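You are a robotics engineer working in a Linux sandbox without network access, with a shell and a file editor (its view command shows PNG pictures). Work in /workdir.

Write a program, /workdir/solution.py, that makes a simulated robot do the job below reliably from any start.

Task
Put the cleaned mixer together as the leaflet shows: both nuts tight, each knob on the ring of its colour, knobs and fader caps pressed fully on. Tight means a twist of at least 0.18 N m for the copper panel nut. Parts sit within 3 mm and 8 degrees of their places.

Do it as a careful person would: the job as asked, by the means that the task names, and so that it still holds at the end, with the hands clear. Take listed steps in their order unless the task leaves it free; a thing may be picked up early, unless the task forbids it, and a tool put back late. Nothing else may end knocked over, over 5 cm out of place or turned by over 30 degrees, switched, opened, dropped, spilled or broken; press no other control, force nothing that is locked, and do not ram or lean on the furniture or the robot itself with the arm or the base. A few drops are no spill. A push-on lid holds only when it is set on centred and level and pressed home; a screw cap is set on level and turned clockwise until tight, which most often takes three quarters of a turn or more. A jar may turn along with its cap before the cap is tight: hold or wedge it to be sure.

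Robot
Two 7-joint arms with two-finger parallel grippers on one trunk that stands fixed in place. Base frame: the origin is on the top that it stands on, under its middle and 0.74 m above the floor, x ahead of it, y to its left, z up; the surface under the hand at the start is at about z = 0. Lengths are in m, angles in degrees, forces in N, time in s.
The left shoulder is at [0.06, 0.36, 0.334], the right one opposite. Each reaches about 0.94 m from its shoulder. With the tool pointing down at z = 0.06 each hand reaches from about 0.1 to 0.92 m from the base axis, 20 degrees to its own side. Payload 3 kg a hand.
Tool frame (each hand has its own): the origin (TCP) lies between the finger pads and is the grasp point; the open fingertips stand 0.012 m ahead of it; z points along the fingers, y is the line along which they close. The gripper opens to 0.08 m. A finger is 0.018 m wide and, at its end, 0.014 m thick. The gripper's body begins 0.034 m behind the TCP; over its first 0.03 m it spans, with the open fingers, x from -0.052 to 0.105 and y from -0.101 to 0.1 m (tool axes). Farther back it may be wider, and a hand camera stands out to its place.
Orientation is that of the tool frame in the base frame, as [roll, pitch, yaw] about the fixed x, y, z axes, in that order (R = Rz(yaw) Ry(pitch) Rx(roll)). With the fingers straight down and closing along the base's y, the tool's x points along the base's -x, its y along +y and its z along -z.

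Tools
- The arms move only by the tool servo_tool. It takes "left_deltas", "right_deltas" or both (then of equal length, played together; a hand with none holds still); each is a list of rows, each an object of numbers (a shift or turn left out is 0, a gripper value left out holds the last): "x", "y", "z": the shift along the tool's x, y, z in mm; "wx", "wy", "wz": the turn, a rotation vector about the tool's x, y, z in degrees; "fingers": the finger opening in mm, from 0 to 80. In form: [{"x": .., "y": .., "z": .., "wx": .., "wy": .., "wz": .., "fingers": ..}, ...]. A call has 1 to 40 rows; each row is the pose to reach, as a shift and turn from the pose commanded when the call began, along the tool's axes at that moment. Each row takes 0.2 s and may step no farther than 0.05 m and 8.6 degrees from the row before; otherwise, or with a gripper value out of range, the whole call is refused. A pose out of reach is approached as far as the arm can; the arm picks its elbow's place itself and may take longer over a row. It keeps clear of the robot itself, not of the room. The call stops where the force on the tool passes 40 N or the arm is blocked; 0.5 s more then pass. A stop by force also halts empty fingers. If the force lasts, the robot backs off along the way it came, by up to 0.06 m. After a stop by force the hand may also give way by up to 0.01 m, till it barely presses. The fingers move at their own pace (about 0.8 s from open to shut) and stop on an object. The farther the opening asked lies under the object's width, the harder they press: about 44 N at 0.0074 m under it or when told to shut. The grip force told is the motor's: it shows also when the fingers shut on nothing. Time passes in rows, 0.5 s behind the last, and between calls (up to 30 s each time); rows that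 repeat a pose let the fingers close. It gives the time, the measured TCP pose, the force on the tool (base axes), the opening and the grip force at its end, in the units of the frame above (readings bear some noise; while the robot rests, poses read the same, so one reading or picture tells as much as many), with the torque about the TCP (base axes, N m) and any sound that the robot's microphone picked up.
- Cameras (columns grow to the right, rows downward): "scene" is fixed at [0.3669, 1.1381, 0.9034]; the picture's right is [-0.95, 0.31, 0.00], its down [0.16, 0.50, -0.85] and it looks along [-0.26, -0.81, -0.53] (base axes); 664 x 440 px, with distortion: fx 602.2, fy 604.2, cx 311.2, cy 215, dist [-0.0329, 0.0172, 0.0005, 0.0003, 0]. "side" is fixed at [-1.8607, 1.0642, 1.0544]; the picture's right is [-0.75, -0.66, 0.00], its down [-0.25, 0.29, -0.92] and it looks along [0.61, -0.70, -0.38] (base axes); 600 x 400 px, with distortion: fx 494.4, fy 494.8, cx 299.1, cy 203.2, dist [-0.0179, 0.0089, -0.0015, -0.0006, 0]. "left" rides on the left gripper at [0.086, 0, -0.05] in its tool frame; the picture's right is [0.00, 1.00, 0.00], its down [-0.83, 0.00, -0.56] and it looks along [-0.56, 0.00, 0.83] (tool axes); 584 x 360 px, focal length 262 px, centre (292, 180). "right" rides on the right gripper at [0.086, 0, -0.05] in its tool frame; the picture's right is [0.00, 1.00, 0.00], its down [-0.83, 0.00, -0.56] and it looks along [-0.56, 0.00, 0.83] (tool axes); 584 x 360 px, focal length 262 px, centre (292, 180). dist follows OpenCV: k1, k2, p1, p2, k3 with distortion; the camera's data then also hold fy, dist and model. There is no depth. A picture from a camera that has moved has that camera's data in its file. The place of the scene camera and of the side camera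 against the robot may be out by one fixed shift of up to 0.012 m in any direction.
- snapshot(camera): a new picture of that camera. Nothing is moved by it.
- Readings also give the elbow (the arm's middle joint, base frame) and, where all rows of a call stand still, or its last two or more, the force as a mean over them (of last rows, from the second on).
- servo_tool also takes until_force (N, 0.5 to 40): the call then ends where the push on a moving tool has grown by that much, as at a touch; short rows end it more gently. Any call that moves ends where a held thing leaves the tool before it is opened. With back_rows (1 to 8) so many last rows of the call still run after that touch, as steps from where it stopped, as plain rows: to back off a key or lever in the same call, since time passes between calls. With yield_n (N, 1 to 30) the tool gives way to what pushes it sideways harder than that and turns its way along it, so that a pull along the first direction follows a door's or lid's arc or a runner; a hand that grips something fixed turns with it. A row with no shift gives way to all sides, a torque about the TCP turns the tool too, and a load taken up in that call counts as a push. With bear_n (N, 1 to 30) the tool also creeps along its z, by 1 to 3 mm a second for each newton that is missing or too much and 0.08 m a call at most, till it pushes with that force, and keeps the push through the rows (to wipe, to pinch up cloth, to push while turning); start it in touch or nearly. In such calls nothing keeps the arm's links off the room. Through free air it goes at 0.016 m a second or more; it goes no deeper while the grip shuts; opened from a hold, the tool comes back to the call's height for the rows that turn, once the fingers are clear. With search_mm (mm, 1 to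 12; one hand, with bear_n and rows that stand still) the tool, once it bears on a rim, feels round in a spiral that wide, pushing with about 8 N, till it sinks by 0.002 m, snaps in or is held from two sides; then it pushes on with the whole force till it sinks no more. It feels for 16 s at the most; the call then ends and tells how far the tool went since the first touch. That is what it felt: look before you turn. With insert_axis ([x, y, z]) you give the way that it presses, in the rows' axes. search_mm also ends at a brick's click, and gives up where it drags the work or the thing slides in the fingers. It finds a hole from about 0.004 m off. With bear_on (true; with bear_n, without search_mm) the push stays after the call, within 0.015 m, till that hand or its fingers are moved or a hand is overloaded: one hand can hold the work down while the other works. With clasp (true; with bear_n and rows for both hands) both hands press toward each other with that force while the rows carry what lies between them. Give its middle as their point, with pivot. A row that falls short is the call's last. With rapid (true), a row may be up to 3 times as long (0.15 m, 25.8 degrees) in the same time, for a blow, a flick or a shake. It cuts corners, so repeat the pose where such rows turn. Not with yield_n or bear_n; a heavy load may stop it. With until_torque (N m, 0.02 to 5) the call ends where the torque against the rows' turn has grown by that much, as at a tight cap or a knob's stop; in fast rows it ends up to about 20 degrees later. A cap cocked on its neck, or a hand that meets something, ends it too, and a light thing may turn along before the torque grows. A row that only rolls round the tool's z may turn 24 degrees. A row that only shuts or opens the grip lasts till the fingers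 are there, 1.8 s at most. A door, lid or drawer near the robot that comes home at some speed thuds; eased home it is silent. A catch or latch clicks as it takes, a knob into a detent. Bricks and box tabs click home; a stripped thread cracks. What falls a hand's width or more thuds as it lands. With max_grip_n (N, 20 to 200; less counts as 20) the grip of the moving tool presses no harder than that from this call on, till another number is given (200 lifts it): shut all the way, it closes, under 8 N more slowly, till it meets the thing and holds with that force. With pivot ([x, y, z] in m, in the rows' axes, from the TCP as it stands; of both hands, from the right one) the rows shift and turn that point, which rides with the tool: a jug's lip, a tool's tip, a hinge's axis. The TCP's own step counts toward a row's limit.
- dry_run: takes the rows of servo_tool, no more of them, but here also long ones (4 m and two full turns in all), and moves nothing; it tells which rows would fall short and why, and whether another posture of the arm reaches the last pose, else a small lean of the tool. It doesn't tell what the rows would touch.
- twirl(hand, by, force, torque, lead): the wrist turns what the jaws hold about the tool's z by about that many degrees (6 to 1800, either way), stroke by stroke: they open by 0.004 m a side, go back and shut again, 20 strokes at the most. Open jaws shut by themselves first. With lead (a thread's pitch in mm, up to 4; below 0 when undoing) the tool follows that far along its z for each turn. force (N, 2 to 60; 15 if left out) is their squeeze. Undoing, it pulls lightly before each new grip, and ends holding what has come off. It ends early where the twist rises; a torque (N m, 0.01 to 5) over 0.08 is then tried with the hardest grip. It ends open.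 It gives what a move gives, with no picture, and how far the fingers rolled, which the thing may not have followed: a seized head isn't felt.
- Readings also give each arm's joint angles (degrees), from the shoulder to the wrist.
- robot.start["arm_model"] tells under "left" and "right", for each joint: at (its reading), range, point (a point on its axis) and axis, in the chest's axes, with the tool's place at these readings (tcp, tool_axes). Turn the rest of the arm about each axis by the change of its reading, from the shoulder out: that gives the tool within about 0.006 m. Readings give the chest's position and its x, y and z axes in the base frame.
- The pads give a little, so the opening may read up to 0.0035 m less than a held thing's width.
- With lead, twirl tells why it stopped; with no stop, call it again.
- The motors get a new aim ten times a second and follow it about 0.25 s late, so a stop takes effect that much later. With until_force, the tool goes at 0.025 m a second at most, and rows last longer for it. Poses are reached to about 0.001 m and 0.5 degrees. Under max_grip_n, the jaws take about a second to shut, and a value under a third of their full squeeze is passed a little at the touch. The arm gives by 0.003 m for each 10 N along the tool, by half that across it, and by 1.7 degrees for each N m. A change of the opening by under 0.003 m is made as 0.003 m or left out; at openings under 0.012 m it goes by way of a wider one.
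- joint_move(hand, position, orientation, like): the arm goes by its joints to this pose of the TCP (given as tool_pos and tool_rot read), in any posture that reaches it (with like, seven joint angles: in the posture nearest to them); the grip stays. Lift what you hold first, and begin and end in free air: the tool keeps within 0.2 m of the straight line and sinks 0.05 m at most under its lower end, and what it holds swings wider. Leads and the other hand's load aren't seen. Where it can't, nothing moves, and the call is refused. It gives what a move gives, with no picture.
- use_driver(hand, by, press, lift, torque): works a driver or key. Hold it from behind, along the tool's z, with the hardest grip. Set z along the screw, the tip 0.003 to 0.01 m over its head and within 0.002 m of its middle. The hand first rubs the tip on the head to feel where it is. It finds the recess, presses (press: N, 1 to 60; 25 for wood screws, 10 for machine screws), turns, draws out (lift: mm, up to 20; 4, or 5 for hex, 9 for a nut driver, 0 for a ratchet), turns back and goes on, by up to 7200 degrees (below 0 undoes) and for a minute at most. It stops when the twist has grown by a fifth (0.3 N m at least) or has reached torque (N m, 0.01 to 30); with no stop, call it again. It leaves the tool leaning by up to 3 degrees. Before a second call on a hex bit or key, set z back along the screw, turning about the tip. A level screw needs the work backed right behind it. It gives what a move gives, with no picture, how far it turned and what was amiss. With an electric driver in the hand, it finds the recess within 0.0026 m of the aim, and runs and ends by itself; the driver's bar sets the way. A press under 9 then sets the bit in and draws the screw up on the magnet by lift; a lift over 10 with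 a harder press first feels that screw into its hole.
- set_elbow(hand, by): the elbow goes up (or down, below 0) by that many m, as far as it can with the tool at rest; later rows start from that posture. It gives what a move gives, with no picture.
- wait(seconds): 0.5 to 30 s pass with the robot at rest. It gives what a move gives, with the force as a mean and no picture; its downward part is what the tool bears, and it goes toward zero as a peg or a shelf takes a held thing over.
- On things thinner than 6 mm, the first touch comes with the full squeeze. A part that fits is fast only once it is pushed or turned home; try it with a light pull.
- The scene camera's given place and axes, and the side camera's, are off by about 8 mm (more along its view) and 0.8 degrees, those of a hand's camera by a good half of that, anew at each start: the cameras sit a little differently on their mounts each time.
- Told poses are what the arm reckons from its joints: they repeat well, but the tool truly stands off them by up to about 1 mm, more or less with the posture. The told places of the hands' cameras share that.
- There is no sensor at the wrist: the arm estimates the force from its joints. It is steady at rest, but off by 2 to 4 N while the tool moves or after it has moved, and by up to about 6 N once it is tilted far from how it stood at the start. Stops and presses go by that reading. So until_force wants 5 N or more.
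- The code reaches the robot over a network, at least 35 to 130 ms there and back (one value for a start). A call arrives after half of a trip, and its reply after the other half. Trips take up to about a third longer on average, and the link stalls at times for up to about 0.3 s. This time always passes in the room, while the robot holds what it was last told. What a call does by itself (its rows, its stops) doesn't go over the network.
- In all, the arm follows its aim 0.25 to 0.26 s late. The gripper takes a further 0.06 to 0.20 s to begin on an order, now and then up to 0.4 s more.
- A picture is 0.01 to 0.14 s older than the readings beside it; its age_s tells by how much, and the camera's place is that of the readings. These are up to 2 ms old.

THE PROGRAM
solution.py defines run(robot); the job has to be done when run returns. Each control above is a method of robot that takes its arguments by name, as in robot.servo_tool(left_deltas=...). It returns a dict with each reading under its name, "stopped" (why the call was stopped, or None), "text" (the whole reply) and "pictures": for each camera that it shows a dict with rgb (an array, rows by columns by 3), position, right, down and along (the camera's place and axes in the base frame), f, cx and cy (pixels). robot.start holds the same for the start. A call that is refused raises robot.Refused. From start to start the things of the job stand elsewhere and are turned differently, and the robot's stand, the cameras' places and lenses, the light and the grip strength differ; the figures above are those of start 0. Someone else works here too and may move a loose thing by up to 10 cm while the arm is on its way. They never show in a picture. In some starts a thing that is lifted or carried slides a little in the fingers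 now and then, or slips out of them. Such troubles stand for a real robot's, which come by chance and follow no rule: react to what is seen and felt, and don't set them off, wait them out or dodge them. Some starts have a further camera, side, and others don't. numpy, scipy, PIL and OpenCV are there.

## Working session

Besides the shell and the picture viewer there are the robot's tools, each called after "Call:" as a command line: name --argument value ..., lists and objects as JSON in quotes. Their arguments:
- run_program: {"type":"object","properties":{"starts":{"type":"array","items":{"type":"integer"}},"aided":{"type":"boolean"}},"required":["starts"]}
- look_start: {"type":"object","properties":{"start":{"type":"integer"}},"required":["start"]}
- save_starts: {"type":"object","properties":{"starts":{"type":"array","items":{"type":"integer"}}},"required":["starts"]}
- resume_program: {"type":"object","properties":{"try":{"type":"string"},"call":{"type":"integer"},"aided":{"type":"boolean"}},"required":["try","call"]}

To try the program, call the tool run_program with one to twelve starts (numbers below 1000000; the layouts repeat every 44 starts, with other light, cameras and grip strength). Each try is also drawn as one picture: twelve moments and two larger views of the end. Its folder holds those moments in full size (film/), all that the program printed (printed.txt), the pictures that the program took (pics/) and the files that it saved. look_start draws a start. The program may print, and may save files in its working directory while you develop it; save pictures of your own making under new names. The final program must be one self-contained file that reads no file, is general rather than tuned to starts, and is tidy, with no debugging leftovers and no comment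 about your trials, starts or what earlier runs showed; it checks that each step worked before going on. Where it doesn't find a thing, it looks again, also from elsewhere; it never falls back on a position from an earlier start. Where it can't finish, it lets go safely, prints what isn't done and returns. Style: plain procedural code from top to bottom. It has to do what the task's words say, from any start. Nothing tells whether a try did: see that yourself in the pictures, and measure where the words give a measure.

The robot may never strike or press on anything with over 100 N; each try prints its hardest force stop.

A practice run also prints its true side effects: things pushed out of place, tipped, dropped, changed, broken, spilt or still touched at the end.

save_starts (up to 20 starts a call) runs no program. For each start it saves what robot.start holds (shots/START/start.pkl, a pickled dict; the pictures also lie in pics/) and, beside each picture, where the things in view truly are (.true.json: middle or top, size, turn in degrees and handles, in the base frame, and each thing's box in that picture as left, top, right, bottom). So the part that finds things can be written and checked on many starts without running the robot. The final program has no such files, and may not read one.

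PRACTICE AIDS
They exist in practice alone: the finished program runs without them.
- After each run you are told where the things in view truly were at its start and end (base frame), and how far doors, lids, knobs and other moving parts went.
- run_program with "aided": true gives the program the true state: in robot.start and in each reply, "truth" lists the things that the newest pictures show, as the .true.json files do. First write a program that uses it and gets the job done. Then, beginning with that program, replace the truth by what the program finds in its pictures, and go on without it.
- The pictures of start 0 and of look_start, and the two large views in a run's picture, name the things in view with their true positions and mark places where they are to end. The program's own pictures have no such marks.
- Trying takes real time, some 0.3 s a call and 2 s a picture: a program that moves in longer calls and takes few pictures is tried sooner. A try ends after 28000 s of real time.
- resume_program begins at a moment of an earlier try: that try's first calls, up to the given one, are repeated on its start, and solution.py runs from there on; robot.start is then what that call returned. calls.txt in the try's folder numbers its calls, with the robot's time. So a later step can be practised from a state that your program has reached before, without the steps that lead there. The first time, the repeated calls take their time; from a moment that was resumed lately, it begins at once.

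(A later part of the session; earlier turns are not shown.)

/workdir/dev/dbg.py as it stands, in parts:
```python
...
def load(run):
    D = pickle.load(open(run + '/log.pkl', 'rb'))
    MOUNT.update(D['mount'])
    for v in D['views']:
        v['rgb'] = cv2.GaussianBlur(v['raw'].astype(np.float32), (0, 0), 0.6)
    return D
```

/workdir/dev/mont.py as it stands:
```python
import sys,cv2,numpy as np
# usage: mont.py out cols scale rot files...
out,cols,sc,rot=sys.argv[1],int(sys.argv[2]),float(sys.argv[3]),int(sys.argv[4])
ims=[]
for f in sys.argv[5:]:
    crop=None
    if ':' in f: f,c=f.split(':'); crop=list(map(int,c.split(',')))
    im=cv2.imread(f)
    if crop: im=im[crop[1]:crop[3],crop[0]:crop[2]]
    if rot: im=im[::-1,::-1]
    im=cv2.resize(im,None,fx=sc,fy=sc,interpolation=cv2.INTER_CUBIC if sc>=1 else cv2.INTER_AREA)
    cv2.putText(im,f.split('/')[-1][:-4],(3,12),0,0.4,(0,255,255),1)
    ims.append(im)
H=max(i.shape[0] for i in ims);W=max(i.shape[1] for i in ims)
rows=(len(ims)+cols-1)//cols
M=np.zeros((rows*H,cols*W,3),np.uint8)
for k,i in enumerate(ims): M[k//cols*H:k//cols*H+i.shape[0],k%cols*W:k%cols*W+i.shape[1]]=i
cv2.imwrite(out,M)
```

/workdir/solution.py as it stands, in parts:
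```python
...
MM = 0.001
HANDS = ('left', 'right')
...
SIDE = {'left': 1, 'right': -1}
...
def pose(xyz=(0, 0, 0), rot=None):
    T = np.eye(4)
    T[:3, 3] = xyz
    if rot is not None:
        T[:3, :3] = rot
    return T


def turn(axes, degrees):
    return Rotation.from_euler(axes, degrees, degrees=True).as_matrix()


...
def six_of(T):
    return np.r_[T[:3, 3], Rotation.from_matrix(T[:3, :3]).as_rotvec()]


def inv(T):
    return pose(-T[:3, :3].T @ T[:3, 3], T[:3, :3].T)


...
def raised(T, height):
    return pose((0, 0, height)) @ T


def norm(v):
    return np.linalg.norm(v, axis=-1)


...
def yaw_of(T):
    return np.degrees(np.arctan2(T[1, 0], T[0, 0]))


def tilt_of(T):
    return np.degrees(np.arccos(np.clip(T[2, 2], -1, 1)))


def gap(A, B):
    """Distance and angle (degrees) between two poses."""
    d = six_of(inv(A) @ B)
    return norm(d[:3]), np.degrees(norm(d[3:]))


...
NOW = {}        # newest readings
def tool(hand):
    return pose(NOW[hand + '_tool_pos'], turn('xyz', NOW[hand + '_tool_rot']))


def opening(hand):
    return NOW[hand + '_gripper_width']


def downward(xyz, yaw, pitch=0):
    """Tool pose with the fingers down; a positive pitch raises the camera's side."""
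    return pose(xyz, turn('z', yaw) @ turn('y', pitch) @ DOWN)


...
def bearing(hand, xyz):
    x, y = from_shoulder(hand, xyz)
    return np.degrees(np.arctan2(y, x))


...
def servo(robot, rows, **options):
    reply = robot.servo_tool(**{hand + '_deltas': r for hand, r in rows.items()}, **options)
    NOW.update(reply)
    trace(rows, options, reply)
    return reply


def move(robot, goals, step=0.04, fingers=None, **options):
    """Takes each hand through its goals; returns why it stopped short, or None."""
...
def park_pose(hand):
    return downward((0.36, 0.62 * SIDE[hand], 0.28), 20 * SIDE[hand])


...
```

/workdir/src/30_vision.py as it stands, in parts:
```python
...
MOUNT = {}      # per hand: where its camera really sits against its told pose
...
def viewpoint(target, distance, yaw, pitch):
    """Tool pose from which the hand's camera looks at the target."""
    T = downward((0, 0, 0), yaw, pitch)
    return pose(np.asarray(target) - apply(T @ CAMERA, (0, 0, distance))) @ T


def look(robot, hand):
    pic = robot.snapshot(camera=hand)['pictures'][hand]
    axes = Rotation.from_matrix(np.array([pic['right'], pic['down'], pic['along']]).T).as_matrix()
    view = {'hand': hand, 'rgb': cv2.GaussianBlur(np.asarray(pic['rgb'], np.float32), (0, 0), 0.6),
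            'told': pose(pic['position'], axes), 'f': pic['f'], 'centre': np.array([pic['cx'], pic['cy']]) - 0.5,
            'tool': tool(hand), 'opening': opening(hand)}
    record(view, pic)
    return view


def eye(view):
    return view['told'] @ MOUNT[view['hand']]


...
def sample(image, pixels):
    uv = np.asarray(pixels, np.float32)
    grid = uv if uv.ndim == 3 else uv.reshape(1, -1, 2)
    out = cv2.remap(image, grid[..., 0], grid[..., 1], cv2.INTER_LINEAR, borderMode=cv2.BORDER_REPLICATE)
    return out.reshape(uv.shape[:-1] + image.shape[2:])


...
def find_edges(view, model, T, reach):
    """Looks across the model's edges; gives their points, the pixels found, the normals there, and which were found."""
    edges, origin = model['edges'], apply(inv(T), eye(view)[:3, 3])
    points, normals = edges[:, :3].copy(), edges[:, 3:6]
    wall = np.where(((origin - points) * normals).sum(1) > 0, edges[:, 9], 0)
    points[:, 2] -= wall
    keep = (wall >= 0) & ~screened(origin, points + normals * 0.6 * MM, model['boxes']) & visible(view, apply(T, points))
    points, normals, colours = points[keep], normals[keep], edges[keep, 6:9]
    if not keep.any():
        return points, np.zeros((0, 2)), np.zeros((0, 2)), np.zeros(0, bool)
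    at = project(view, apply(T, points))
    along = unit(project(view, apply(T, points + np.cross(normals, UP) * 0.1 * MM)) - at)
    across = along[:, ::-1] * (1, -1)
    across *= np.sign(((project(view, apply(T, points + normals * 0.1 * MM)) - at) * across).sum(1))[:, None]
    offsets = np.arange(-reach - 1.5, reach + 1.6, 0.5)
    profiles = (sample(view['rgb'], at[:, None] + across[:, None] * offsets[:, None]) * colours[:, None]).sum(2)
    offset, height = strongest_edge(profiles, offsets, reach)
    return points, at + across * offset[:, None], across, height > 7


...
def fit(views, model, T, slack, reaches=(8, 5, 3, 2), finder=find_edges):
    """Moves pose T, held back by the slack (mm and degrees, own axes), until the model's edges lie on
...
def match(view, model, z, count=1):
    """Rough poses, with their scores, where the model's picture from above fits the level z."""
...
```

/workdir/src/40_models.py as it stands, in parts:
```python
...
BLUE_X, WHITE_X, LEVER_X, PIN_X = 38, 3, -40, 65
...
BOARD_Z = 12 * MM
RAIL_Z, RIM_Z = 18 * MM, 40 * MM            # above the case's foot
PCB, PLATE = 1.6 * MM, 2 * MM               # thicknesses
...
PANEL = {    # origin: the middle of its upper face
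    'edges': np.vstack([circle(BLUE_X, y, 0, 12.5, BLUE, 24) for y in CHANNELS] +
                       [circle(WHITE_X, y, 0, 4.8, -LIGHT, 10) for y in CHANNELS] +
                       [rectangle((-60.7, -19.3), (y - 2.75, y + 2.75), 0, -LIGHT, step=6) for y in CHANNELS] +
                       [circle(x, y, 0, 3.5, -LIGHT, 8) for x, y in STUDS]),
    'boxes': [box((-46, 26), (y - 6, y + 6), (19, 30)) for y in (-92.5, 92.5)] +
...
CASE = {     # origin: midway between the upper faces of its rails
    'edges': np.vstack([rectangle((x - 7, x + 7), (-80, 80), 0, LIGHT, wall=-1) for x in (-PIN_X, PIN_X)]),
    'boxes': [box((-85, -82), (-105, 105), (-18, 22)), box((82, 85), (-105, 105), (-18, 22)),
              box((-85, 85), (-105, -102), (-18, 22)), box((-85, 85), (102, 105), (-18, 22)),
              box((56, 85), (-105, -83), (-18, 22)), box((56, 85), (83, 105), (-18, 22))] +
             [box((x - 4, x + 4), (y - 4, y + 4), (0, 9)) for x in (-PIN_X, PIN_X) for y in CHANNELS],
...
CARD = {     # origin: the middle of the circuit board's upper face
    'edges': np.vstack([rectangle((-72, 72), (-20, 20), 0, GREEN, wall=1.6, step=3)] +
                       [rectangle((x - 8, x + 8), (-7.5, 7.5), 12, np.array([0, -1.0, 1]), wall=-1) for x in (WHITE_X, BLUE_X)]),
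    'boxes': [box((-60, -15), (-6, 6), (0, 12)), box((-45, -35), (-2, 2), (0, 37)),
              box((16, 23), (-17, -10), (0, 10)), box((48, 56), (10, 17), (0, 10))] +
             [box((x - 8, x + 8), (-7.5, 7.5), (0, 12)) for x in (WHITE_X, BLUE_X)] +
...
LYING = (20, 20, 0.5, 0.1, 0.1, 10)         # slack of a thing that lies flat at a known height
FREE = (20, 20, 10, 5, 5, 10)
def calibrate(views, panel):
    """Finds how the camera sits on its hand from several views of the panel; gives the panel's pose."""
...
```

View /workdir/pics/dist.png

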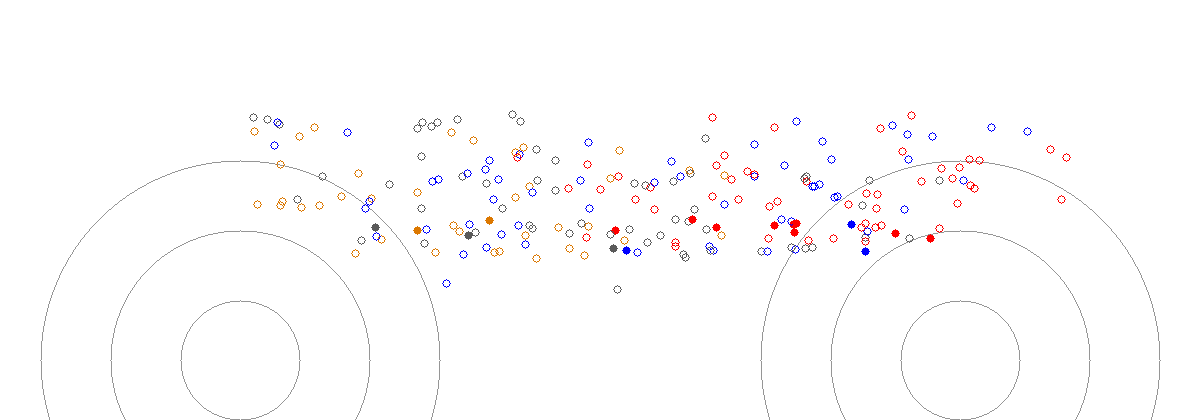

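```bash
cd /workdir; python3 - <<'E'
import json,glob,numpy as np,cv2
for s in range(20):
    seen={}
    for f in glob.glob(f'/workdir/shots/{s}/pics/*.true.json'):
        for t in json.load(open(f))['things']:
            seen[(t['name'],tuple(t['centre']))]=t
    L=[t for t in seen.values() if t['name']=='mixer leaflet'][0]
    P=[t for t in seen.values() if t['name']=='mixer panel'][0]
    if s==0: print(L, set(t['name'] for t in seen.values()))
    print(s,'leaf',L['centre'][:2],L['yaw'],'panel',P['centre'][:2],P['yaw'],'cards',[(t['centre'][0],t['centre'][1],int(t['yaw']+90)) for t in seen.values() if t['name']=='channel card'])
E
ls runs/005_start17 runs/005_start17/pics | head -50
```

```text
{'name': 'mixer leaflet', 'centre': [0.636, -0.026, 0.133], 'size': [0.42, 0.193, 0.265], 'yaw': -90.0, 'tilt': 0, 'foot_top_z': [0.0, 0.265], 'box': [0, 2, 493, 318]} {'white knob', 'channel card', 'mixer leaflet', 'blue knob', 'mixer panel', 'fader cap', 'copper panel nut'}
0 leaf [0.636, -0.026] -90.0 panel [0.41, 0.21] -90.0 cards [(0.371, -0.255, 100), (0.478, -0.341, 82), (0.316, -0.436, 22)]
1 leaf [0.642, 0.013] -89.0 panel [0.41, 0.26] -90.0 cards [(0.42, -0.17, 0), (0.475, -0.277, 168), (0.362, -0.39, 136)]
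2 leaf [0.642, -0.051] -88.0 panel [0.41, 0.26] -90.0 cards [(0.42, -0.17, 0), (0.352, -0.249, 179), (0.402, -0.408, -85)]
3 leaf [0.635, -0.034] -89.0 panel [0.41, 0.26] -90.0 cards [(0.42, -0.17, 0), (0.398, -0.258, 175), (0.364, -0.375, 171)]
4 leaf [0.646, -0.058] -89.0 panel [0.41, 0.26] -90.0 cards [(0.44, -0.173, 6), (0.413, -0.257, 5), (0.47, -0.328, 183)]
5 leaf [0.644, 0.09] -91.0 panel [0.41, 0.26] -90.0 cards [(0.382, -0.165, 7), (0.381, -0.252, 175), (0.478, -0.39, 247)]
6 leaf [0.645, -0.002] -88.0 panel [0.41, 0.26] -90.0 cards [(0.415, -0.188, 21), (0.339, -0.386, 171), (0.509, -0.335, -73)]
7 leaf [0.641, -0.1] -90.0 panel [0.41, 0.16] -90.0 cards [(0.42, -0.27, 0), (0.501, -0.468, -70), (0.364, -0.493, 142)]
8 leaf [0.647, 0.03] -89.0 panel [0.41, 0.26] -90.0 cards [(0.458, -0.155, 187), (0.426, -0.234, 166), (0.423, -0.392, 7)]
9 leaf [0.64, 0.002] -92.0 panel [0.41, 0.26] -90.0 cards [(0.42, -0.17, 0), (0.42, -0.245, 180), (0.442, -0.41, 94)]
10 leaf [0.649, -0.069] -90.0 panel [0.41, 0.16] -90.0 cards [(0.42, -0.27, 0), (0.42, -0.345, 180), (0.356, -0.493, 232)]
11 leaf [0.644, 0.043] -88.0 panel [0.41, 0.26] -90.0 cards [(0.382, -0.203, 213), (0.488, -0.305, 89), (0.373, -0.363, 14)]
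12 leaf [0.639, -0.028] -92.0 panel [0.41, 0.26] -90.0 cards [(0.42, -0.17, 0), (0.42, -0.245, 180), (0.47, -0.391, 236)]
13 leaf [0.65, -0.012] -90.0 panel [0.41, 0.26] -90.0 cards [(0.42, -0.17, 0), (0.514, -0.317, -24), (0.324, -0.401, -78)]
14 leaf [0.639, -0.028] -91.0 panel [0.41, 0.26] -90.0 cards [(0.42, -0.17, 0), (0.37, -0.236, 2), (0.394, -0.37, 129)]
15 leaf [0.646, -0.088] -90.0 panel [0.41, 0.16] -90.0 cards [(0.42, -0.27, 0), (0.465, -0.496, 161), (0.513, -0.404, -9)]
16 leaf [0.643, 0.076] -91.0 panel [0.41, 0.26] -90.0 cards [(0.42, -0.17, 0), (0.42, -0.245, 180), (0.435, -0.339, 178)]
17 leaf [0.645, 0.014] -90.0 panel [0.41, 0.26] -90.0 cards [(0.42, -0.17, 0), (0.42, -0.245, 180), (0.37, -0.366, -36)]
18 leaf [0.588, -0.07] -91.0 panel [0.36, 0.21] -90.0 cards [(0.37, -0.22, 0), (0.303, -0.341, 184), (0.34, -0.421, 169)]
19 leaf [0.642, 0.017] -92.0 panel [0.41, 0.26] -90.0 cards [(0.42, -0.17, 0), (0.413, -0.258, 190), (0.494, -0.338, 174)]
runs/005_start17:
calls.txt
film
film.png
log.pkl
pics
printed.txt
solution.py

runs/005_start17/pics:
000_left.json
000_left.png
000_right.json
000_right.png
000_scene.json
000_scene.png
000_side.json
000_side.png
002_left.json
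002_left.png
005_left.json
005_left.png
007_left.json
007_left.png
010_left.json
010_left.png
012_left.json
012_left.png
015_left.json
015_left.png
017_left.json
017_left.png
020_left.json
020_left.png
022_right.json
022_right.png
025_right.json
025_right.png
027_right.json
027_right.png
030_right.json
030_right.png
032_right.json
032_right.png
035_right.json
035_right.png
039_right.json
039_right.png
041_right.json
041_right.png
```

```bash
cd /workdir; python3 dev/mont.py pics/m.png 2 1 1 runs/005_start17/pics/002_left.png runs/005_start17/pics/020_left.png runs/005_start2/pics/002_left.png runs/005_start2/pics/022_right.png runs/005_start8/pics/005_left.png runs/005_start8/pics/020_left.png
```

```text
(no output)
```

View /workdir/pics/m.png

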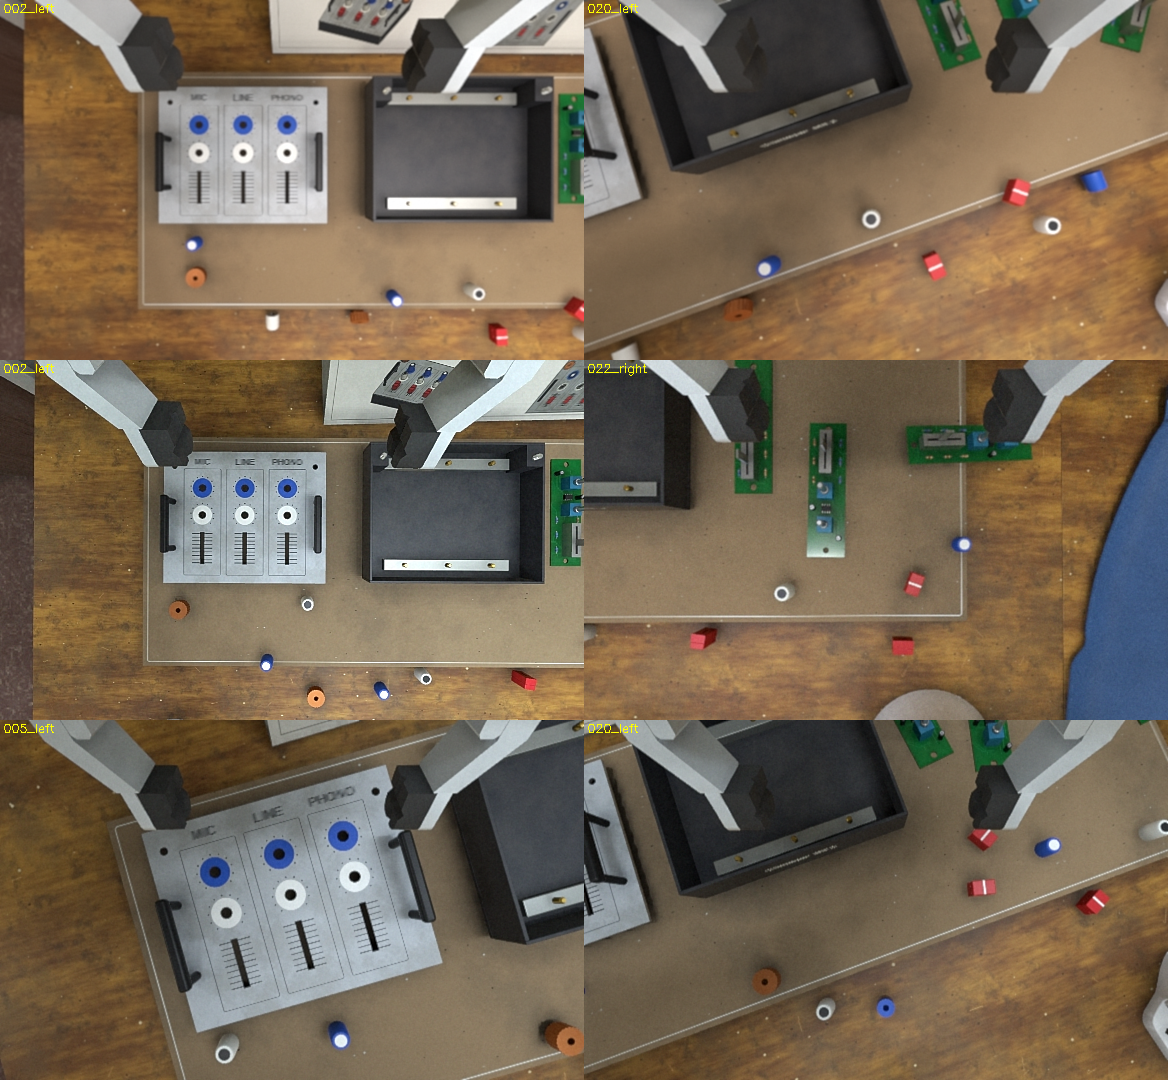

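```bash
cd /workdir; head -12 runs/005_start17/calls.txt; tail -3 runs/005_start17/calls.txt; cat runs/005_start17/printed.txt | head -20; cat dev/a7.py | head -60
```

```text
1 4.1 s servo_tool
2 4.2 s snapshot
3 6.3 s servo_tool
4 6.4 s snapshot
5 9.2 s servo_tool
6 9.3 s snapshot
7 11.9 s servo_tool
8 12.1 s snapshot
9 16.3 s servo_tool
10 16.4 s snapshot
11 19.1 s servo_tool
12 19.2 s snapshot
54 78.6 s snapshot
55 79.5 s servo_tool
56 79.6 s snapshot
[   4.1]    text: head pan, tilt: [-6.3, 63.7]
[   4.1] panel (411.5 262.5 26.5 | yaw 0.0 tilt 0.0) 0.8505061864852905
[   6.3]    text: head pan, tilt: [-6.3, 63.7]
[   9.2]    text: head pan, tilt: [-6.3, 63.7]
[  11.9]    text: head pan, tilt: [-6.3, 63.7]
[  16.3]    text: head pan, tilt: [-6.3, 63.7]
[  19.1]    text: head pan, tilt: [-6.3, 63.7]
[  19.1] calibration left 5 [0.77 0.85 5.51] [ 0.17 -0.26 -0.07] 0.41970612152883996
[  19.1] (409.7 260.4 26.4 | yaw -0.1 tilt 0.0)
[  23.9]    text: head pan, tilt: [-6.3, 63.7]
[  26.2]    text: head pan, tilt: [-6.3, 63.7]
[  30.8]    text: head pan, tilt: [-6.3, 63.7]
[  34.8]    text: right hand out of reach, approached as far as the arm can: row 14 (row 14: the arm is stretched; short by 0.004 m and 0.0 degrees) | head pan, tilt: [-6.3, 63.7]
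[  34.8] calib move out of reach
[  37.8]    text: head pan, tilt: [-6.3, 63.7]
[  40.5]    text: head pan, tilt: [-6.3, 63.7]
[  44.9]    text: head pan, tilt: [-6.3, 63.7]
[  47.7]    text: head pan, tilt: [-6.3, 63.7]
[  47.7] calibration right 5 [-1.57  1.3   2.71] [ 0.15 -0.24 -0.21] 0.29349381160272586
[  47.7] (410.4 260.5 26.8 | yaw 0.5 tilt 0.0)
exec(open('dev/lib.py').read())
for s in (17,8,2,15,10,6):
    D=load(f'runs/005_start{s}')
    for h in HANDS:
        V=[v for v in D['views'] if v['tag']=='calib' and v['hand']==h]
        P=[t for t in D['truth'] if t['name']=='mixer panel'][0]['centre']
        T0=pose((P[0],P[1],0.0265)); out=[]
        for g in (1,1.5,2.2):
            v=dict(V[0]); v['rgb']=cv2.GaussianBlur((v['raw'].astype(np.float32)/140)**g*140,(0,0),0.6)
            T,sh=fit([v],PANEL,T0,(20,20,0.01,0.01,0.01,10),(3,2,2)); hits=find_edges(v,PANEL,T,2); r=misses(v,hits,T)
            out.append('g%.1f '%g+' '.join('%5.2f'%np.median(r[m]) for m in (abs(hits[0][:,0]-0.038)<0.014,abs(hits[0][:,0]-0.003)<0.006,hits[0][:,0]<-0.015)))
        print(s,h,' | '.join(out))
```

```bash
cd /workdir; python3 - <<'E'
import re
p='src/30_vision.py'; s=open(p).read()
s=s.replace('''    pic = robot.snapshot(camera=hand)['pictures'][hand]
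    axes = Rotation.from_matrix(np.array([pic['right'], pic['down'], pic['along']]).T).as_matrix()
    view = {'hand': hand, 'rgb': cv2.GaussianBlur(np.asarray(pic['rgb'], np.float32), (0, 0), 0.6),
            'told': pose(pic['position'], axes), 'f': pic['f'], 'centre': np.array([pic['cx'], pic['cy']]) - 0.5,
            'tool': tool(hand), 'opening': opening(hand)}
''','''    pic = robot.snapshot(camera=hand)['pictures'][hand]
    axes = Rotation.from_matrix(np.array([pic['right'], pic['down'], pic['along']]).T).as_matrix()
    view = {'hand': hand, 'told': pose(pic['position'], axes), 'f': pic['f'], 'tool': tool(hand),
            'centre': np.array([pic['cx'], pic['cy']]) - 0.5, 'opening': opening(hand), **develop(pic['rgb'])}
''')
s=s.replace('''def look(robot, hand):''','''def develop(raw):
    """The picture smoothed, and once more on a scale of light on which blur shifts no edge."""
    raw = np.asarray(raw, np.float32)
    return {'rgb': cv2.GaussianBlur(raw, (0, 0), 0.6), 'light': cv2.GaussianBlur((raw / 140) ** 1.5 * 140, (0, 0), 0.6)}


def look(robot, hand):''')
s=s.replace("profiles = (sample(view['rgb'], at","profiles = (sample(view['light'], at").replace("across, height > 7","across, height > 5")
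open(p,'w').write(s)
E
cat > dev/dbg.py <<'E'
import pickle, time, base64, zlib, traceback
np.set_printoptions(precision=2, suppress=True, linewidth=200)
LOG = []
OUT = []
DBG = {'calls': 0, 'truth': None}
class Proxy:
    def __init__(self, robot):
        self._r = robot; self.start = robot.start; self.Refused = robot.Refused
    def __getattr__(self, name):
        f = getattr(self._r, name)
        def g(**kw):
            DBG['calls'] += 1
            try:
                r = f(**kw)
            except self.Refused as e:
                note('  REFUSED', name, str(e)[:300]); raise
            if r.get('truth'): DBG['truth'] = r['truth']
            if name not in ('snapshot', 'servo_tool', 'dry_run'):
                NOW.update(r); h = kw.get('hand', 'left')
                note('  ' + name, {k: (np.round(v, 3).tolist() if k in ('position', 'orientation', 'like') else v) for k, v in kw.items() if k not in ('orientation', 'like')}, 'stopped:', r['stopped'], 'pos', np.array(r[h + '_tool_pos']) * 1000, 'F', r[h + '_ft_force'], 'M', r[h + '_moment'], 'w', r[h + '_gripper_width'], 'q', r[h + '_joint angles'], extra_text(r))
            return r
        return g
def begin(robot):
    OUT[:] = [open('notes.txt', 'w')]
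    NOW.update(robot.start)
    MOUNT.update(left=np.eye(4), right=np.eye(4))
    DBG['truth'] = DBG['truth0'] = robot.start.get('truth')
    return Proxy(robot)
TAG = ['']
def note(*a):
    if OUT:
        print('[%6.1f #%d]' % (NOW.get('clock', 0), DBG['calls']), *a, file=OUT[0], flush=True)
    else:
        print(*a)
def extra_text(reply):
    return ' | '.join([l for l in reply['text'].split('\n') if l.split(':')[0] not in KNOWN and 'joints allow' not in l])[:500]
def trace(rows, options, reply):
    if reply['stopped'] or options or DBG.get('verbose'):
        h = list(rows)[0]
        note('  servo', list(rows), len(rows[h]), options, 'stopped:', reply['stopped'], 'pos', np.array(reply[h + '_tool_pos']) * 1000, 'F', reply[h + '_ft_force'], 'M', reply[h + '_moment'], 'w', reply[h + '_gripper_width'], reply[h + '_gripper_force'])
    if extra_text(reply): note('   text:', extra_text(reply))
KNOWN = {'head pan, tilt', 'clock', 'chest position', 'chest axes', 'truth'} | {h + k for h in ('left', 'right') for k in ('_tool_pos', '_tool_rot', '_ft_force', '_moment', '_gripper_width', '_gripper_force', '_joint angles', '_elbow')}
def record(view, pic):
    d = {k: v for k, v in view.items() if k not in ('rgb', 'light')}
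    d.update(raw=np.asarray(pic['rgb']), tag=TAG[0], clock=NOW.get('clock'), mount=MOUNT.get(view['hand']), truth=DBG['truth'], q=NOW[view['hand'] + '_joint angles'], call=DBG['calls'])
    view['id'] = d['id'] = len(LOG)
    LOG.append(d)
def dump(**extra):
    pickle.dump(dict(views=LOG, mount=dict(MOUNT), scene=SCENE, **extra), open('log.pkl', 'wb'))
def checkpoint(name):
    note('CHECKPOINT', name)
    pickle.dump(dict(mount=dict(MOUNT), scene=SCENE, calls=DBG['calls'], now={k: v for k, v in NOW.items() if k not in ('pictures', 'text')}, truth0=DBG['truth0']), open('cp_%s.pkl' % name, 'wb'))
def restore(blob):
    d = pickle.loads(zlib.decompress(base64.b64decode(blob)))
    MOUNT.update(d['mount']); SCENE.update(d['scene']); DBG['calls'] = d['calls']; DBG['truth0'] = d['truth0']
    for k, v in d['now'].items(): NOW.setdefault(k, v)
def show(T):
    return '(%.1f %.1f %.1f | yaw %.1f tilt %.1f)' % (*(T[:3, 3] * 1000), yaw_of(T), tilt_of(T))
def truth_near(name, xyz):
    ts = [t for t in DBG['truth'] or [] if name in t['name']]
    if not ts: return None
    t = min(ts, key=lambda t: norm(np.array(t['centre']) - xyz))
    return t['centre'], t['yaw'], t['tilt']
def load(run):
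    D = pickle.load(open(run + '/log.pkl', 'rb'))
    MOUNT.update(D['mount']); SCENE.update(D.get('scene', {}))
    for v in D['views']:
        v.update(develop(v['raw']))
    return D
E
cat > dev/build.sh <<'E'
#!/bin/bash
# build.sh main.py [checkpoint.pkl] : development build
cd /workdir; cat src/*.py dev/dbg.py > solution.py
if [ -n "$2" ]; then python3 -c "
import sys,zlib,base64,pickle
b=open('$2','rb').read(); print('STATE =',repr(base64.b64encode(zlib.compress(b)).decode())); print('call',pickle.loads(b)['calls'],file=sys.stderr)" >> solution.py; else echo "STATE = None" >> solution.py; fi
cat "$1" >> solution.py; python3 -c "import ast;ast.parse(open('solution.py').read())"
E
cat >> src/40_models.py <<'E'

SCENE = {}
E
cat > dev/m1.py <<'E'
def grip(robot, hand, width, **options):
    servo(robot, {hand: [{'fingers': float(width / MM)}] * 2}, **options)

def settle(robot, hand, T):
    r = move(robot, {hand: T})
    if not r and np.greater(gap(tool(hand), T), (0.35 * MM, 0.25)).any():
        r = move(robot, {hand: T})
    return r

def calib_views(robot, hand, panel):
    views = []
    b = bearing(hand, panel[:3, 3])
    for yaw, pitch in ((0, 25), (-60, 5), (-120, 25), (0, -8), (55, 20)):
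        r = move(robot, {hand: viewpoint(panel[:3, 3], 0.21, b + SIDE[hand] * yaw, pitch)})
        if r: note('calib move', r)
        views.append(look(robot, hand))
    return views

def measure_case(robot, hand, case):
    views = []
    for dy in (-0.04, 0.04):
        move(robot, {hand: case @ downward((0.0, dy, 0.12), 0, 8)}, fingers=0.08)
        views.append(look(robot, hand))
    T, share = fit(views, CASE, case, (20, 20, 1, 0.1, 0.1, 10))
    note('case', hand, show(T), share, [show(fit([v], CASE, T, LYING)[0]) for v in views])
    return T

def put_card(robot, hand, card, seat):
    TAG[0] = 'card'
    hold = downward((WHITE_X * MM, 0, 15 * MM), 0)
    views = []
    for h in (0.10, 0.05):
        r = move(robot, {hand: card @ raised(hold, h)}, fingers=0.08)
        views.append(look(robot, hand))
        card, share = fit(views, CARD, card, FREE)
        note('card', r, show(card), share, truth_near('card', card[:3, 3]))
    settle(robot, hand, card @ raised(hold, 0.03))
    grip(robot, hand, 0.03)
    move(robot, {hand: card @ hold}, step=0.005, until_force=8)
    grip(robot, hand, 0)
    note('gripped', opening(hand), NOW[hand + '_gripper_force'], NOW[hand + '_ft_force'])
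    held = inv(tool(hand)) @ card
    move(robot, {hand: [raised(tool(hand), 0.02), raised(tool(hand), 0.08)]}, step=0.02)
    move(robot, {hand: raised(seat, 0.06) @ inv(held)}, step=0.03)
    TAG[0] = 'card held'
    v = look(robot, hand)
    T, share = fit([v], CARD, tool(hand) @ held, (3, 3, 3, 3, 3, 3), (5, 3, 2))
    note('in hand', six_of(inv(tool(hand) @ held) @ T) * [1000, 1000, 1000, 57.3, 57.3, 57.3], share, show(T), truth_near('card', T[:3, 3]), NOW[hand + '_ft_force'])
    held = inv(tool(hand)) @ T
    settle(robot, hand, raised(seat, 0.012) @ inv(held))
    v = look(robot, hand)
    note('above', show(tool(hand) @ held), 'seat', show(seat))
    r = move(robot, {hand: raised(seat, -0.003) @ inv(held)}, step=0.001, until_force=7)
    note('down', r, show(tool(hand) @ held))
    look(robot, hand)
    grip(robot, hand, 0.03)
    move(robot, {hand: raised(tool(hand), 0.06)}, step=0.02)
    grip(robot, hand, 0.08)
    TAG[0] = 'card seated'
    T, share = fit([look(robot, hand)], CARD, seat, FREE)
    note('seated', show(T), share, truth_near('card', T[:3, 3]))

def put_panel(robot, hand, panel, seat):
    TAG[0] = 'panel'
    hold = downward((0, 0.0925, 0.024), 0)
    views = []
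    for h in (0.10, 0.05):
        r = move(robot, {hand: panel @ pose((0, -0.5 * h, 0)) @ raised(hold, h)}, fingers=0.08)
        views.append(look(robot, hand))
        panel, share = fit(views, PANEL, panel, FREE)
        note('panel', r, show(panel), share, truth_near('panel', panel[:3, 3]))
    settle(robot, hand, panel @ raised(hold, 0.03))
    grip(robot, hand, 0.03)
    move(robot, {hand: panel @ hold}, step=0.005, until_force=8)
    grip(robot, hand, 0)
    note('gripped', opening(hand), NOW[hand + '_gripper_force'], NOW[hand + '_ft_force'])
    checkpoint('panelgrip')
    held = inv(tool(hand)) @ panel
    TAG[0] = 'panel held'
    for h in (0.0, 0.01, 0.02, 0.03):
        move(robot, {hand: raised(tool(hand), h)}, step=0.005)
        T, share = fit([look(robot, hand)], PANEL, tool(hand) @ held, (3, 3, 3, 5, 5, 3), (8, 5, 3, 2))
        note('in hand', six_of(inv(tool(hand) @ held) @ T) * [1000, 1000, 1000, 57.3, 57.3, 57.3], share, show(T), truth_near('panel', T[:3, 3]), NOW[hand + '_ft_force'], NOW[hand + '_moment'])
        held = inv(tool(hand)) @ T
    if share < 0.5 or tilt_of(T) > 15: return
    move(robot, {hand: pose((T[0, 3], T[1, 3], seat[2, 3] + 0.03), seat[:3, :3]) @ inv(held)}, step=0.01)
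    move(robot, {hand: raised(seat, 0.03) @ inv(held)}, step=0.02)
    T, share = fit([look(robot, hand)], PANEL, tool(hand) @ held, (3, 3, 3, 5, 5, 3), (8, 5, 3, 2))
    note('in hand', six_of(inv(tool(hand) @ held) @ T) * [1000, 1000, 1000, 57.3, 57.3, 57.3], share, show(T), truth_near('panel', T[:3, 3]), NOW[hand + '_ft_force'], NOW[hand + '_moment'])
    held = inv(tool(hand)) @ T
    settle(robot, hand, raised(seat, 0.02) @ inv(held))
    look(robot, hand)
    r = move(robot, {hand: raised(seat, -0.003) @ inv(held)}, step=0.001, until_force=7)
    note('down', r, show(tool(hand) @ held), 'seat', show(seat))
    look(robot, hand)
    grip(robot, hand, 0.03)
    move(robot, {hand: raised(tool(hand), 0.06)}, step=0.02)
    move(robot, {hand: viewpoint(seat[:3, 3], 0.2, 0, 20)}, fingers=0.08)
    TAG[0] = 'panel seated'
    T, share = fit([look(robot, hand)], PANEL, seat, FREE)
    note('seated', show(T), share, truth_near('panel', T[:3, 3]))
    SCENE['panel'] = T

def main(robot):
    move(robot, {h: [pose((-0.08, 0, 0.03)) @ tool(h), park_pose(h) if h == 'right' else viewpoint((0.38, 0.1, 0), 0.36, 0, 34)] for h in HANDS})
    TAG[0] = 'find'
    v = look(robot, 'left')
    panel, s = match(v, PANEL, 0.0265)[0]
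    case, s2 = match(v, CASE, BOARD_Z + RAIL_Z)[0]
    if abs(yaw_of(case)) > 90: case = case @ pose(rot=turn('z', 180))
    note('panel', show(panel), s, 'case', show(case), s2)
    TAG[0] = 'calib'
    panel = calibrate(calib_views(robot, 'left', panel), panel)
    TAG[0] = 'case'
    SCENE['case', 'left'] = measure_case(robot, 'left', case)
    move(robot, {'left': [raised(tool('left'), 0.05), park_pose('left')], 'right': viewpoint((0.4, -0.3, 0), 0.36, 0, 34)})
    TAG[0] = 'find'
    cards = match(look(robot, 'right'), CARD, BOARD_Z + PCB, 3)
    note('cards', [(show(T), s) for T, s in cards])
    TAG[0] = 'calib'
    calibrate(calib_views(robot, 'right', panel), panel)
    TAG[0] = 'case'
    case = SCENE['case', 'right'] = measure_case(robot, 'right', case)
    checkpoint('cards')
    for (card, _), y in zip(sorted(cards, key=lambda c: -c[0][1, 3]), (55, 0, -55)):
        put_card(robot, 'right', card, case @ pose((0, y * MM, PCB)))
    move(robot, {'right': [raised(tool('right'), 0.05), park_pose('right')], 'left': downward((0.4, 0.35, 0.2), 0)})
    SCENE['panel'] = panel
    checkpoint('panel')
    put_panel(robot, 'left', panel, SCENE['case', 'left'] @ pose((0, 0, RIM_Z - RAIL_Z + PLATE)))
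    checkpoint('nuts')

def run(robot):
    robot = begin(robot)
    try:
        main(robot)
    except Exception:
        note(traceback.format_exc()); print(traceback.format_exc())
    finally:
        dump()
E
dev/build.sh dev/m1.py
```

```text
(no output)
```

Call:
run_program --starts '[0,3]' --aided true

```text
start 0: the program ran to its end; ended at 92 s after 60 calls; force stops 1, the hardest at 40 N; side effects: none; picture: runs/007_start0/film.png
truly, at the start (base frame, m): channel card middle [0.371, -0.255, 0.031], turned 10.0 degrees; channel card middle [0.478, -0.341, 0.031], turned -8.0 degrees; channel card middle [0.316, -0.436, 0.031], turned -68.0 degrees; mixer panel middle [0.41, 0.21, 0.04], turned -90.0 degrees; copper panel nut middle [0.247, 0.242, 0.019], turned 68.0 degrees; copper panel nut middle [0.25, -0.089, 0.019], turned 50.0 degrees; blue knob middle [0.171, -0.195, 0.009], turned -130.0 degrees; white knob middle [0.199, -0.088, 0.009], turned 128.0 degrees; fader cap middle [0.292, -0.28, 0.02], turned 32.0 degrees; blue knob middle [0.236, -0.219, 0.021], turned 120.0 degrees; white knob middle [0.183, -0.265, 0.009], turned -79.0 degrees; fader cap middle [0.239, -0.321, 0.02], turned 111.0 degrees; blue knob middle [0.173, 0.114, 0.009], turned 98.0 degrees; white knob middle [0.182, -0.309, 0.009], turned -127.0 degrees; fader cap middle [0.231, 0.0, 0.02], turned 61.0 degrees; mixer leaflet middle [0.636, -0.026, 0.133], turned -90.0 degrees
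truly, at the end (base frame, m): channel card middle [0.371, -0.255, 0.031], turned 10.0 degrees; channel card middle [0.435, -0.369, 0.031], turned -9.0 degrees; channel card middle [0.316, -0.436, 0.031], turned -68.0 degrees; mixer panel middle [0.41, 0.21, 0.04], turned -90.0 degrees; copper panel nut middle [0.247, 0.242, 0.019], turned 68.0 degrees; fader cap middle [0.292, -0.28, 0.02], turned 32.0 degrees; fader cap middle [0.239, -0.321, 0.02], turned 111.0 degrees; blue knob middle [0.173, 0.114, 0.009], turned 98.0 degrees; white knob middle [0.182, -0.309, 0.009], turned -127.0 degrees; brown job board middle [0.365, -0.05, 0.012], turned -90.0 degrees; mixer case middle [0.415, -0.05, 0.037], turned -90.0 degrees; mixer leaflet middle [0.636, -0.026, 0.133], turned -90.0 degrees
Traceback (most recent call last):
  File "solution.py", line 682, in run
    main(robot)
    ~~~~^^^^^^^
  File "solution.py", line 672, in main
    put_card(robot, 'right', card, case @ pose((0, y * MM, PCB)))
    ~~~~~~~~^^^^^^^^^^^^^^^^^^^^^^^^^^^^^^^^^^^^^^^^^^^^^^^^^^^^^
  File "solution.py", line 585, in put_card
    move(robot, {hand: card @ hold}, step=0.005, until_force=8)
    ~~~~^^^^^^^^^^^^^^^^^^^^^^^^^^^^^^^^^^^^^^^^^^^^^^^^^^^^^^^
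  File "solution.py", line 165, in move
    reply = servo(robot, {hand: rows_for(hand, p, **extra) for hand, p in parts.items()}, **options)
  File "solution.py", line 150, in servo
    reply = robot.servo_tool(**{hand + '_deltas': r for hand, r in rows.items()}, **options)
  File "solution.py", line 490, in g
    r = f(**kw)
Refused: row 1 steps farther than a row can; nothing moved

start 3: the program ran to its end; ended at 83 s after 61 calls; force stops 0; side effects: none; picture: runs/007_start3/film.png
truly, at the start (base frame, m): channel card middle [0.42, -0.17, 0.031], turned -90.0 degrees; channel card middle [0.398, -0.258, 0.031], turned 85.0 degrees; channel card middle [0.364, -0.375, 0.031], turned 81.0 degrees; mixer panel middle [0.41, 0.26, 0.04], turned -90.0 degrees; copper panel nut middle [0.242, -0.01, 0.019], turned 162.0 degrees; copper panel nut middle [0.181, 0.219, 0.007], turned 116.0 degrees; blue knob middle [0.276, -0.154, 0.021], turned 179.0 degrees; white knob middle [0.24, 0.063, 0.021], turned -166.0 degrees; fader cap middle [0.212, -0.276, 0.02], turned -29.0 degrees; blue knob middle [0.259, -0.071, 0.021], turned -74.0 degrees; white knob middle [0.221, 0.303, 0.021], turned 118.0 degrees; fader cap middle [0.269, -0.302, 0.02], turned -166.0 degrees; blue knob middle [0.174, -0.109, 0.009], turned -97.0 degrees; white knob middle [0.178, -0.047, 0.009], turned -150.0 degrees; fader cap middle [0.195, -0.174, 0.007], turned 103.0 degrees; mixer leaflet middle [0.635, -0.034, 0.133], turned -89.0 degrees
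truly, at the end (base frame, m): channel card middle [0.415, 0.055, 0.049], turned -91.0 degrees; channel card middle [0.398, -0.258, 0.031], turned 85.0 degrees; channel card middle [0.364, -0.375, 0.031], turned 81.0 degrees; mixer panel middle [0.41, 0.26, 0.04], turned -90.0 degrees; copper panel nut middle [0.242, -0.01, 0.019], turned 162.0 degrees; copper panel nut middle [0.181, 0.219, 0.007], turned 116.0 degrees; blue knob middle [0.276, -0.154, 0.021], turned 179.0 degrees; white knob middle [0.24, 0.063, 0.021], turned -167.0 degrees; fader cap middle [0.212, -0.276, 0.02], turned -29.0 degrees; blue knob middle [0.259, -0.071, 0.021], turned -74.0 degrees; fader cap middle [0.269, -0.302, 0.02], turned -166.0 degrees; blue knob middle [0.174, -0.109, 0.009], turned -97.0 degrees; white knob middle [0.178, -0.047, 0.009], turned -150.0 degrees; fader cap middle [0.195, -0.174, 0.007], turned 103.0 degrees; brown job board middle [0.365, 0.0, 0.012], turned -90.0 degrees; mixer case middle [0.415, 0.0, 0.037], turned -90.0 degrees
Traceback (most recent call last):
  File "solution.py", line 682, in run
    main(robot)
    ~~~~^^^^^^^
  File "solution.py", line 672, in main
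    put_card(robot, 'right', card, case @ pose((0, y * MM, PCB)))
    ~~~~~~~~^^^^^^^^^^^^^^^^^^^^^^^^^^^^^^^^^^^^^^^^^^^^^^^^^^^^^
  File "solution.py", line 585, in put_card
    move(robot, {hand: card @ hold}, step=0.005, until_force=8)
    ~~~~^^^^^^^^^^^^^^^^^^^^^^^^^^^^^^^^^^^^^^^^^^^^^^^^^^^^^^^
  File "solution.py", line 165, in move
    reply = servo(robot, {hand: rows_for(hand, p, **extra) for hand, p in parts.items()}, **options)
  File "solution.py", line 150, in servo
    reply = robot.servo_tool(**{hand + '_deltas': r for hand, r in rows.items()}, **options)
  File "solution.py", line 490, in g
    r = f(**kw)
Refused: row 1 steps farther than a row can; nothing moved
```

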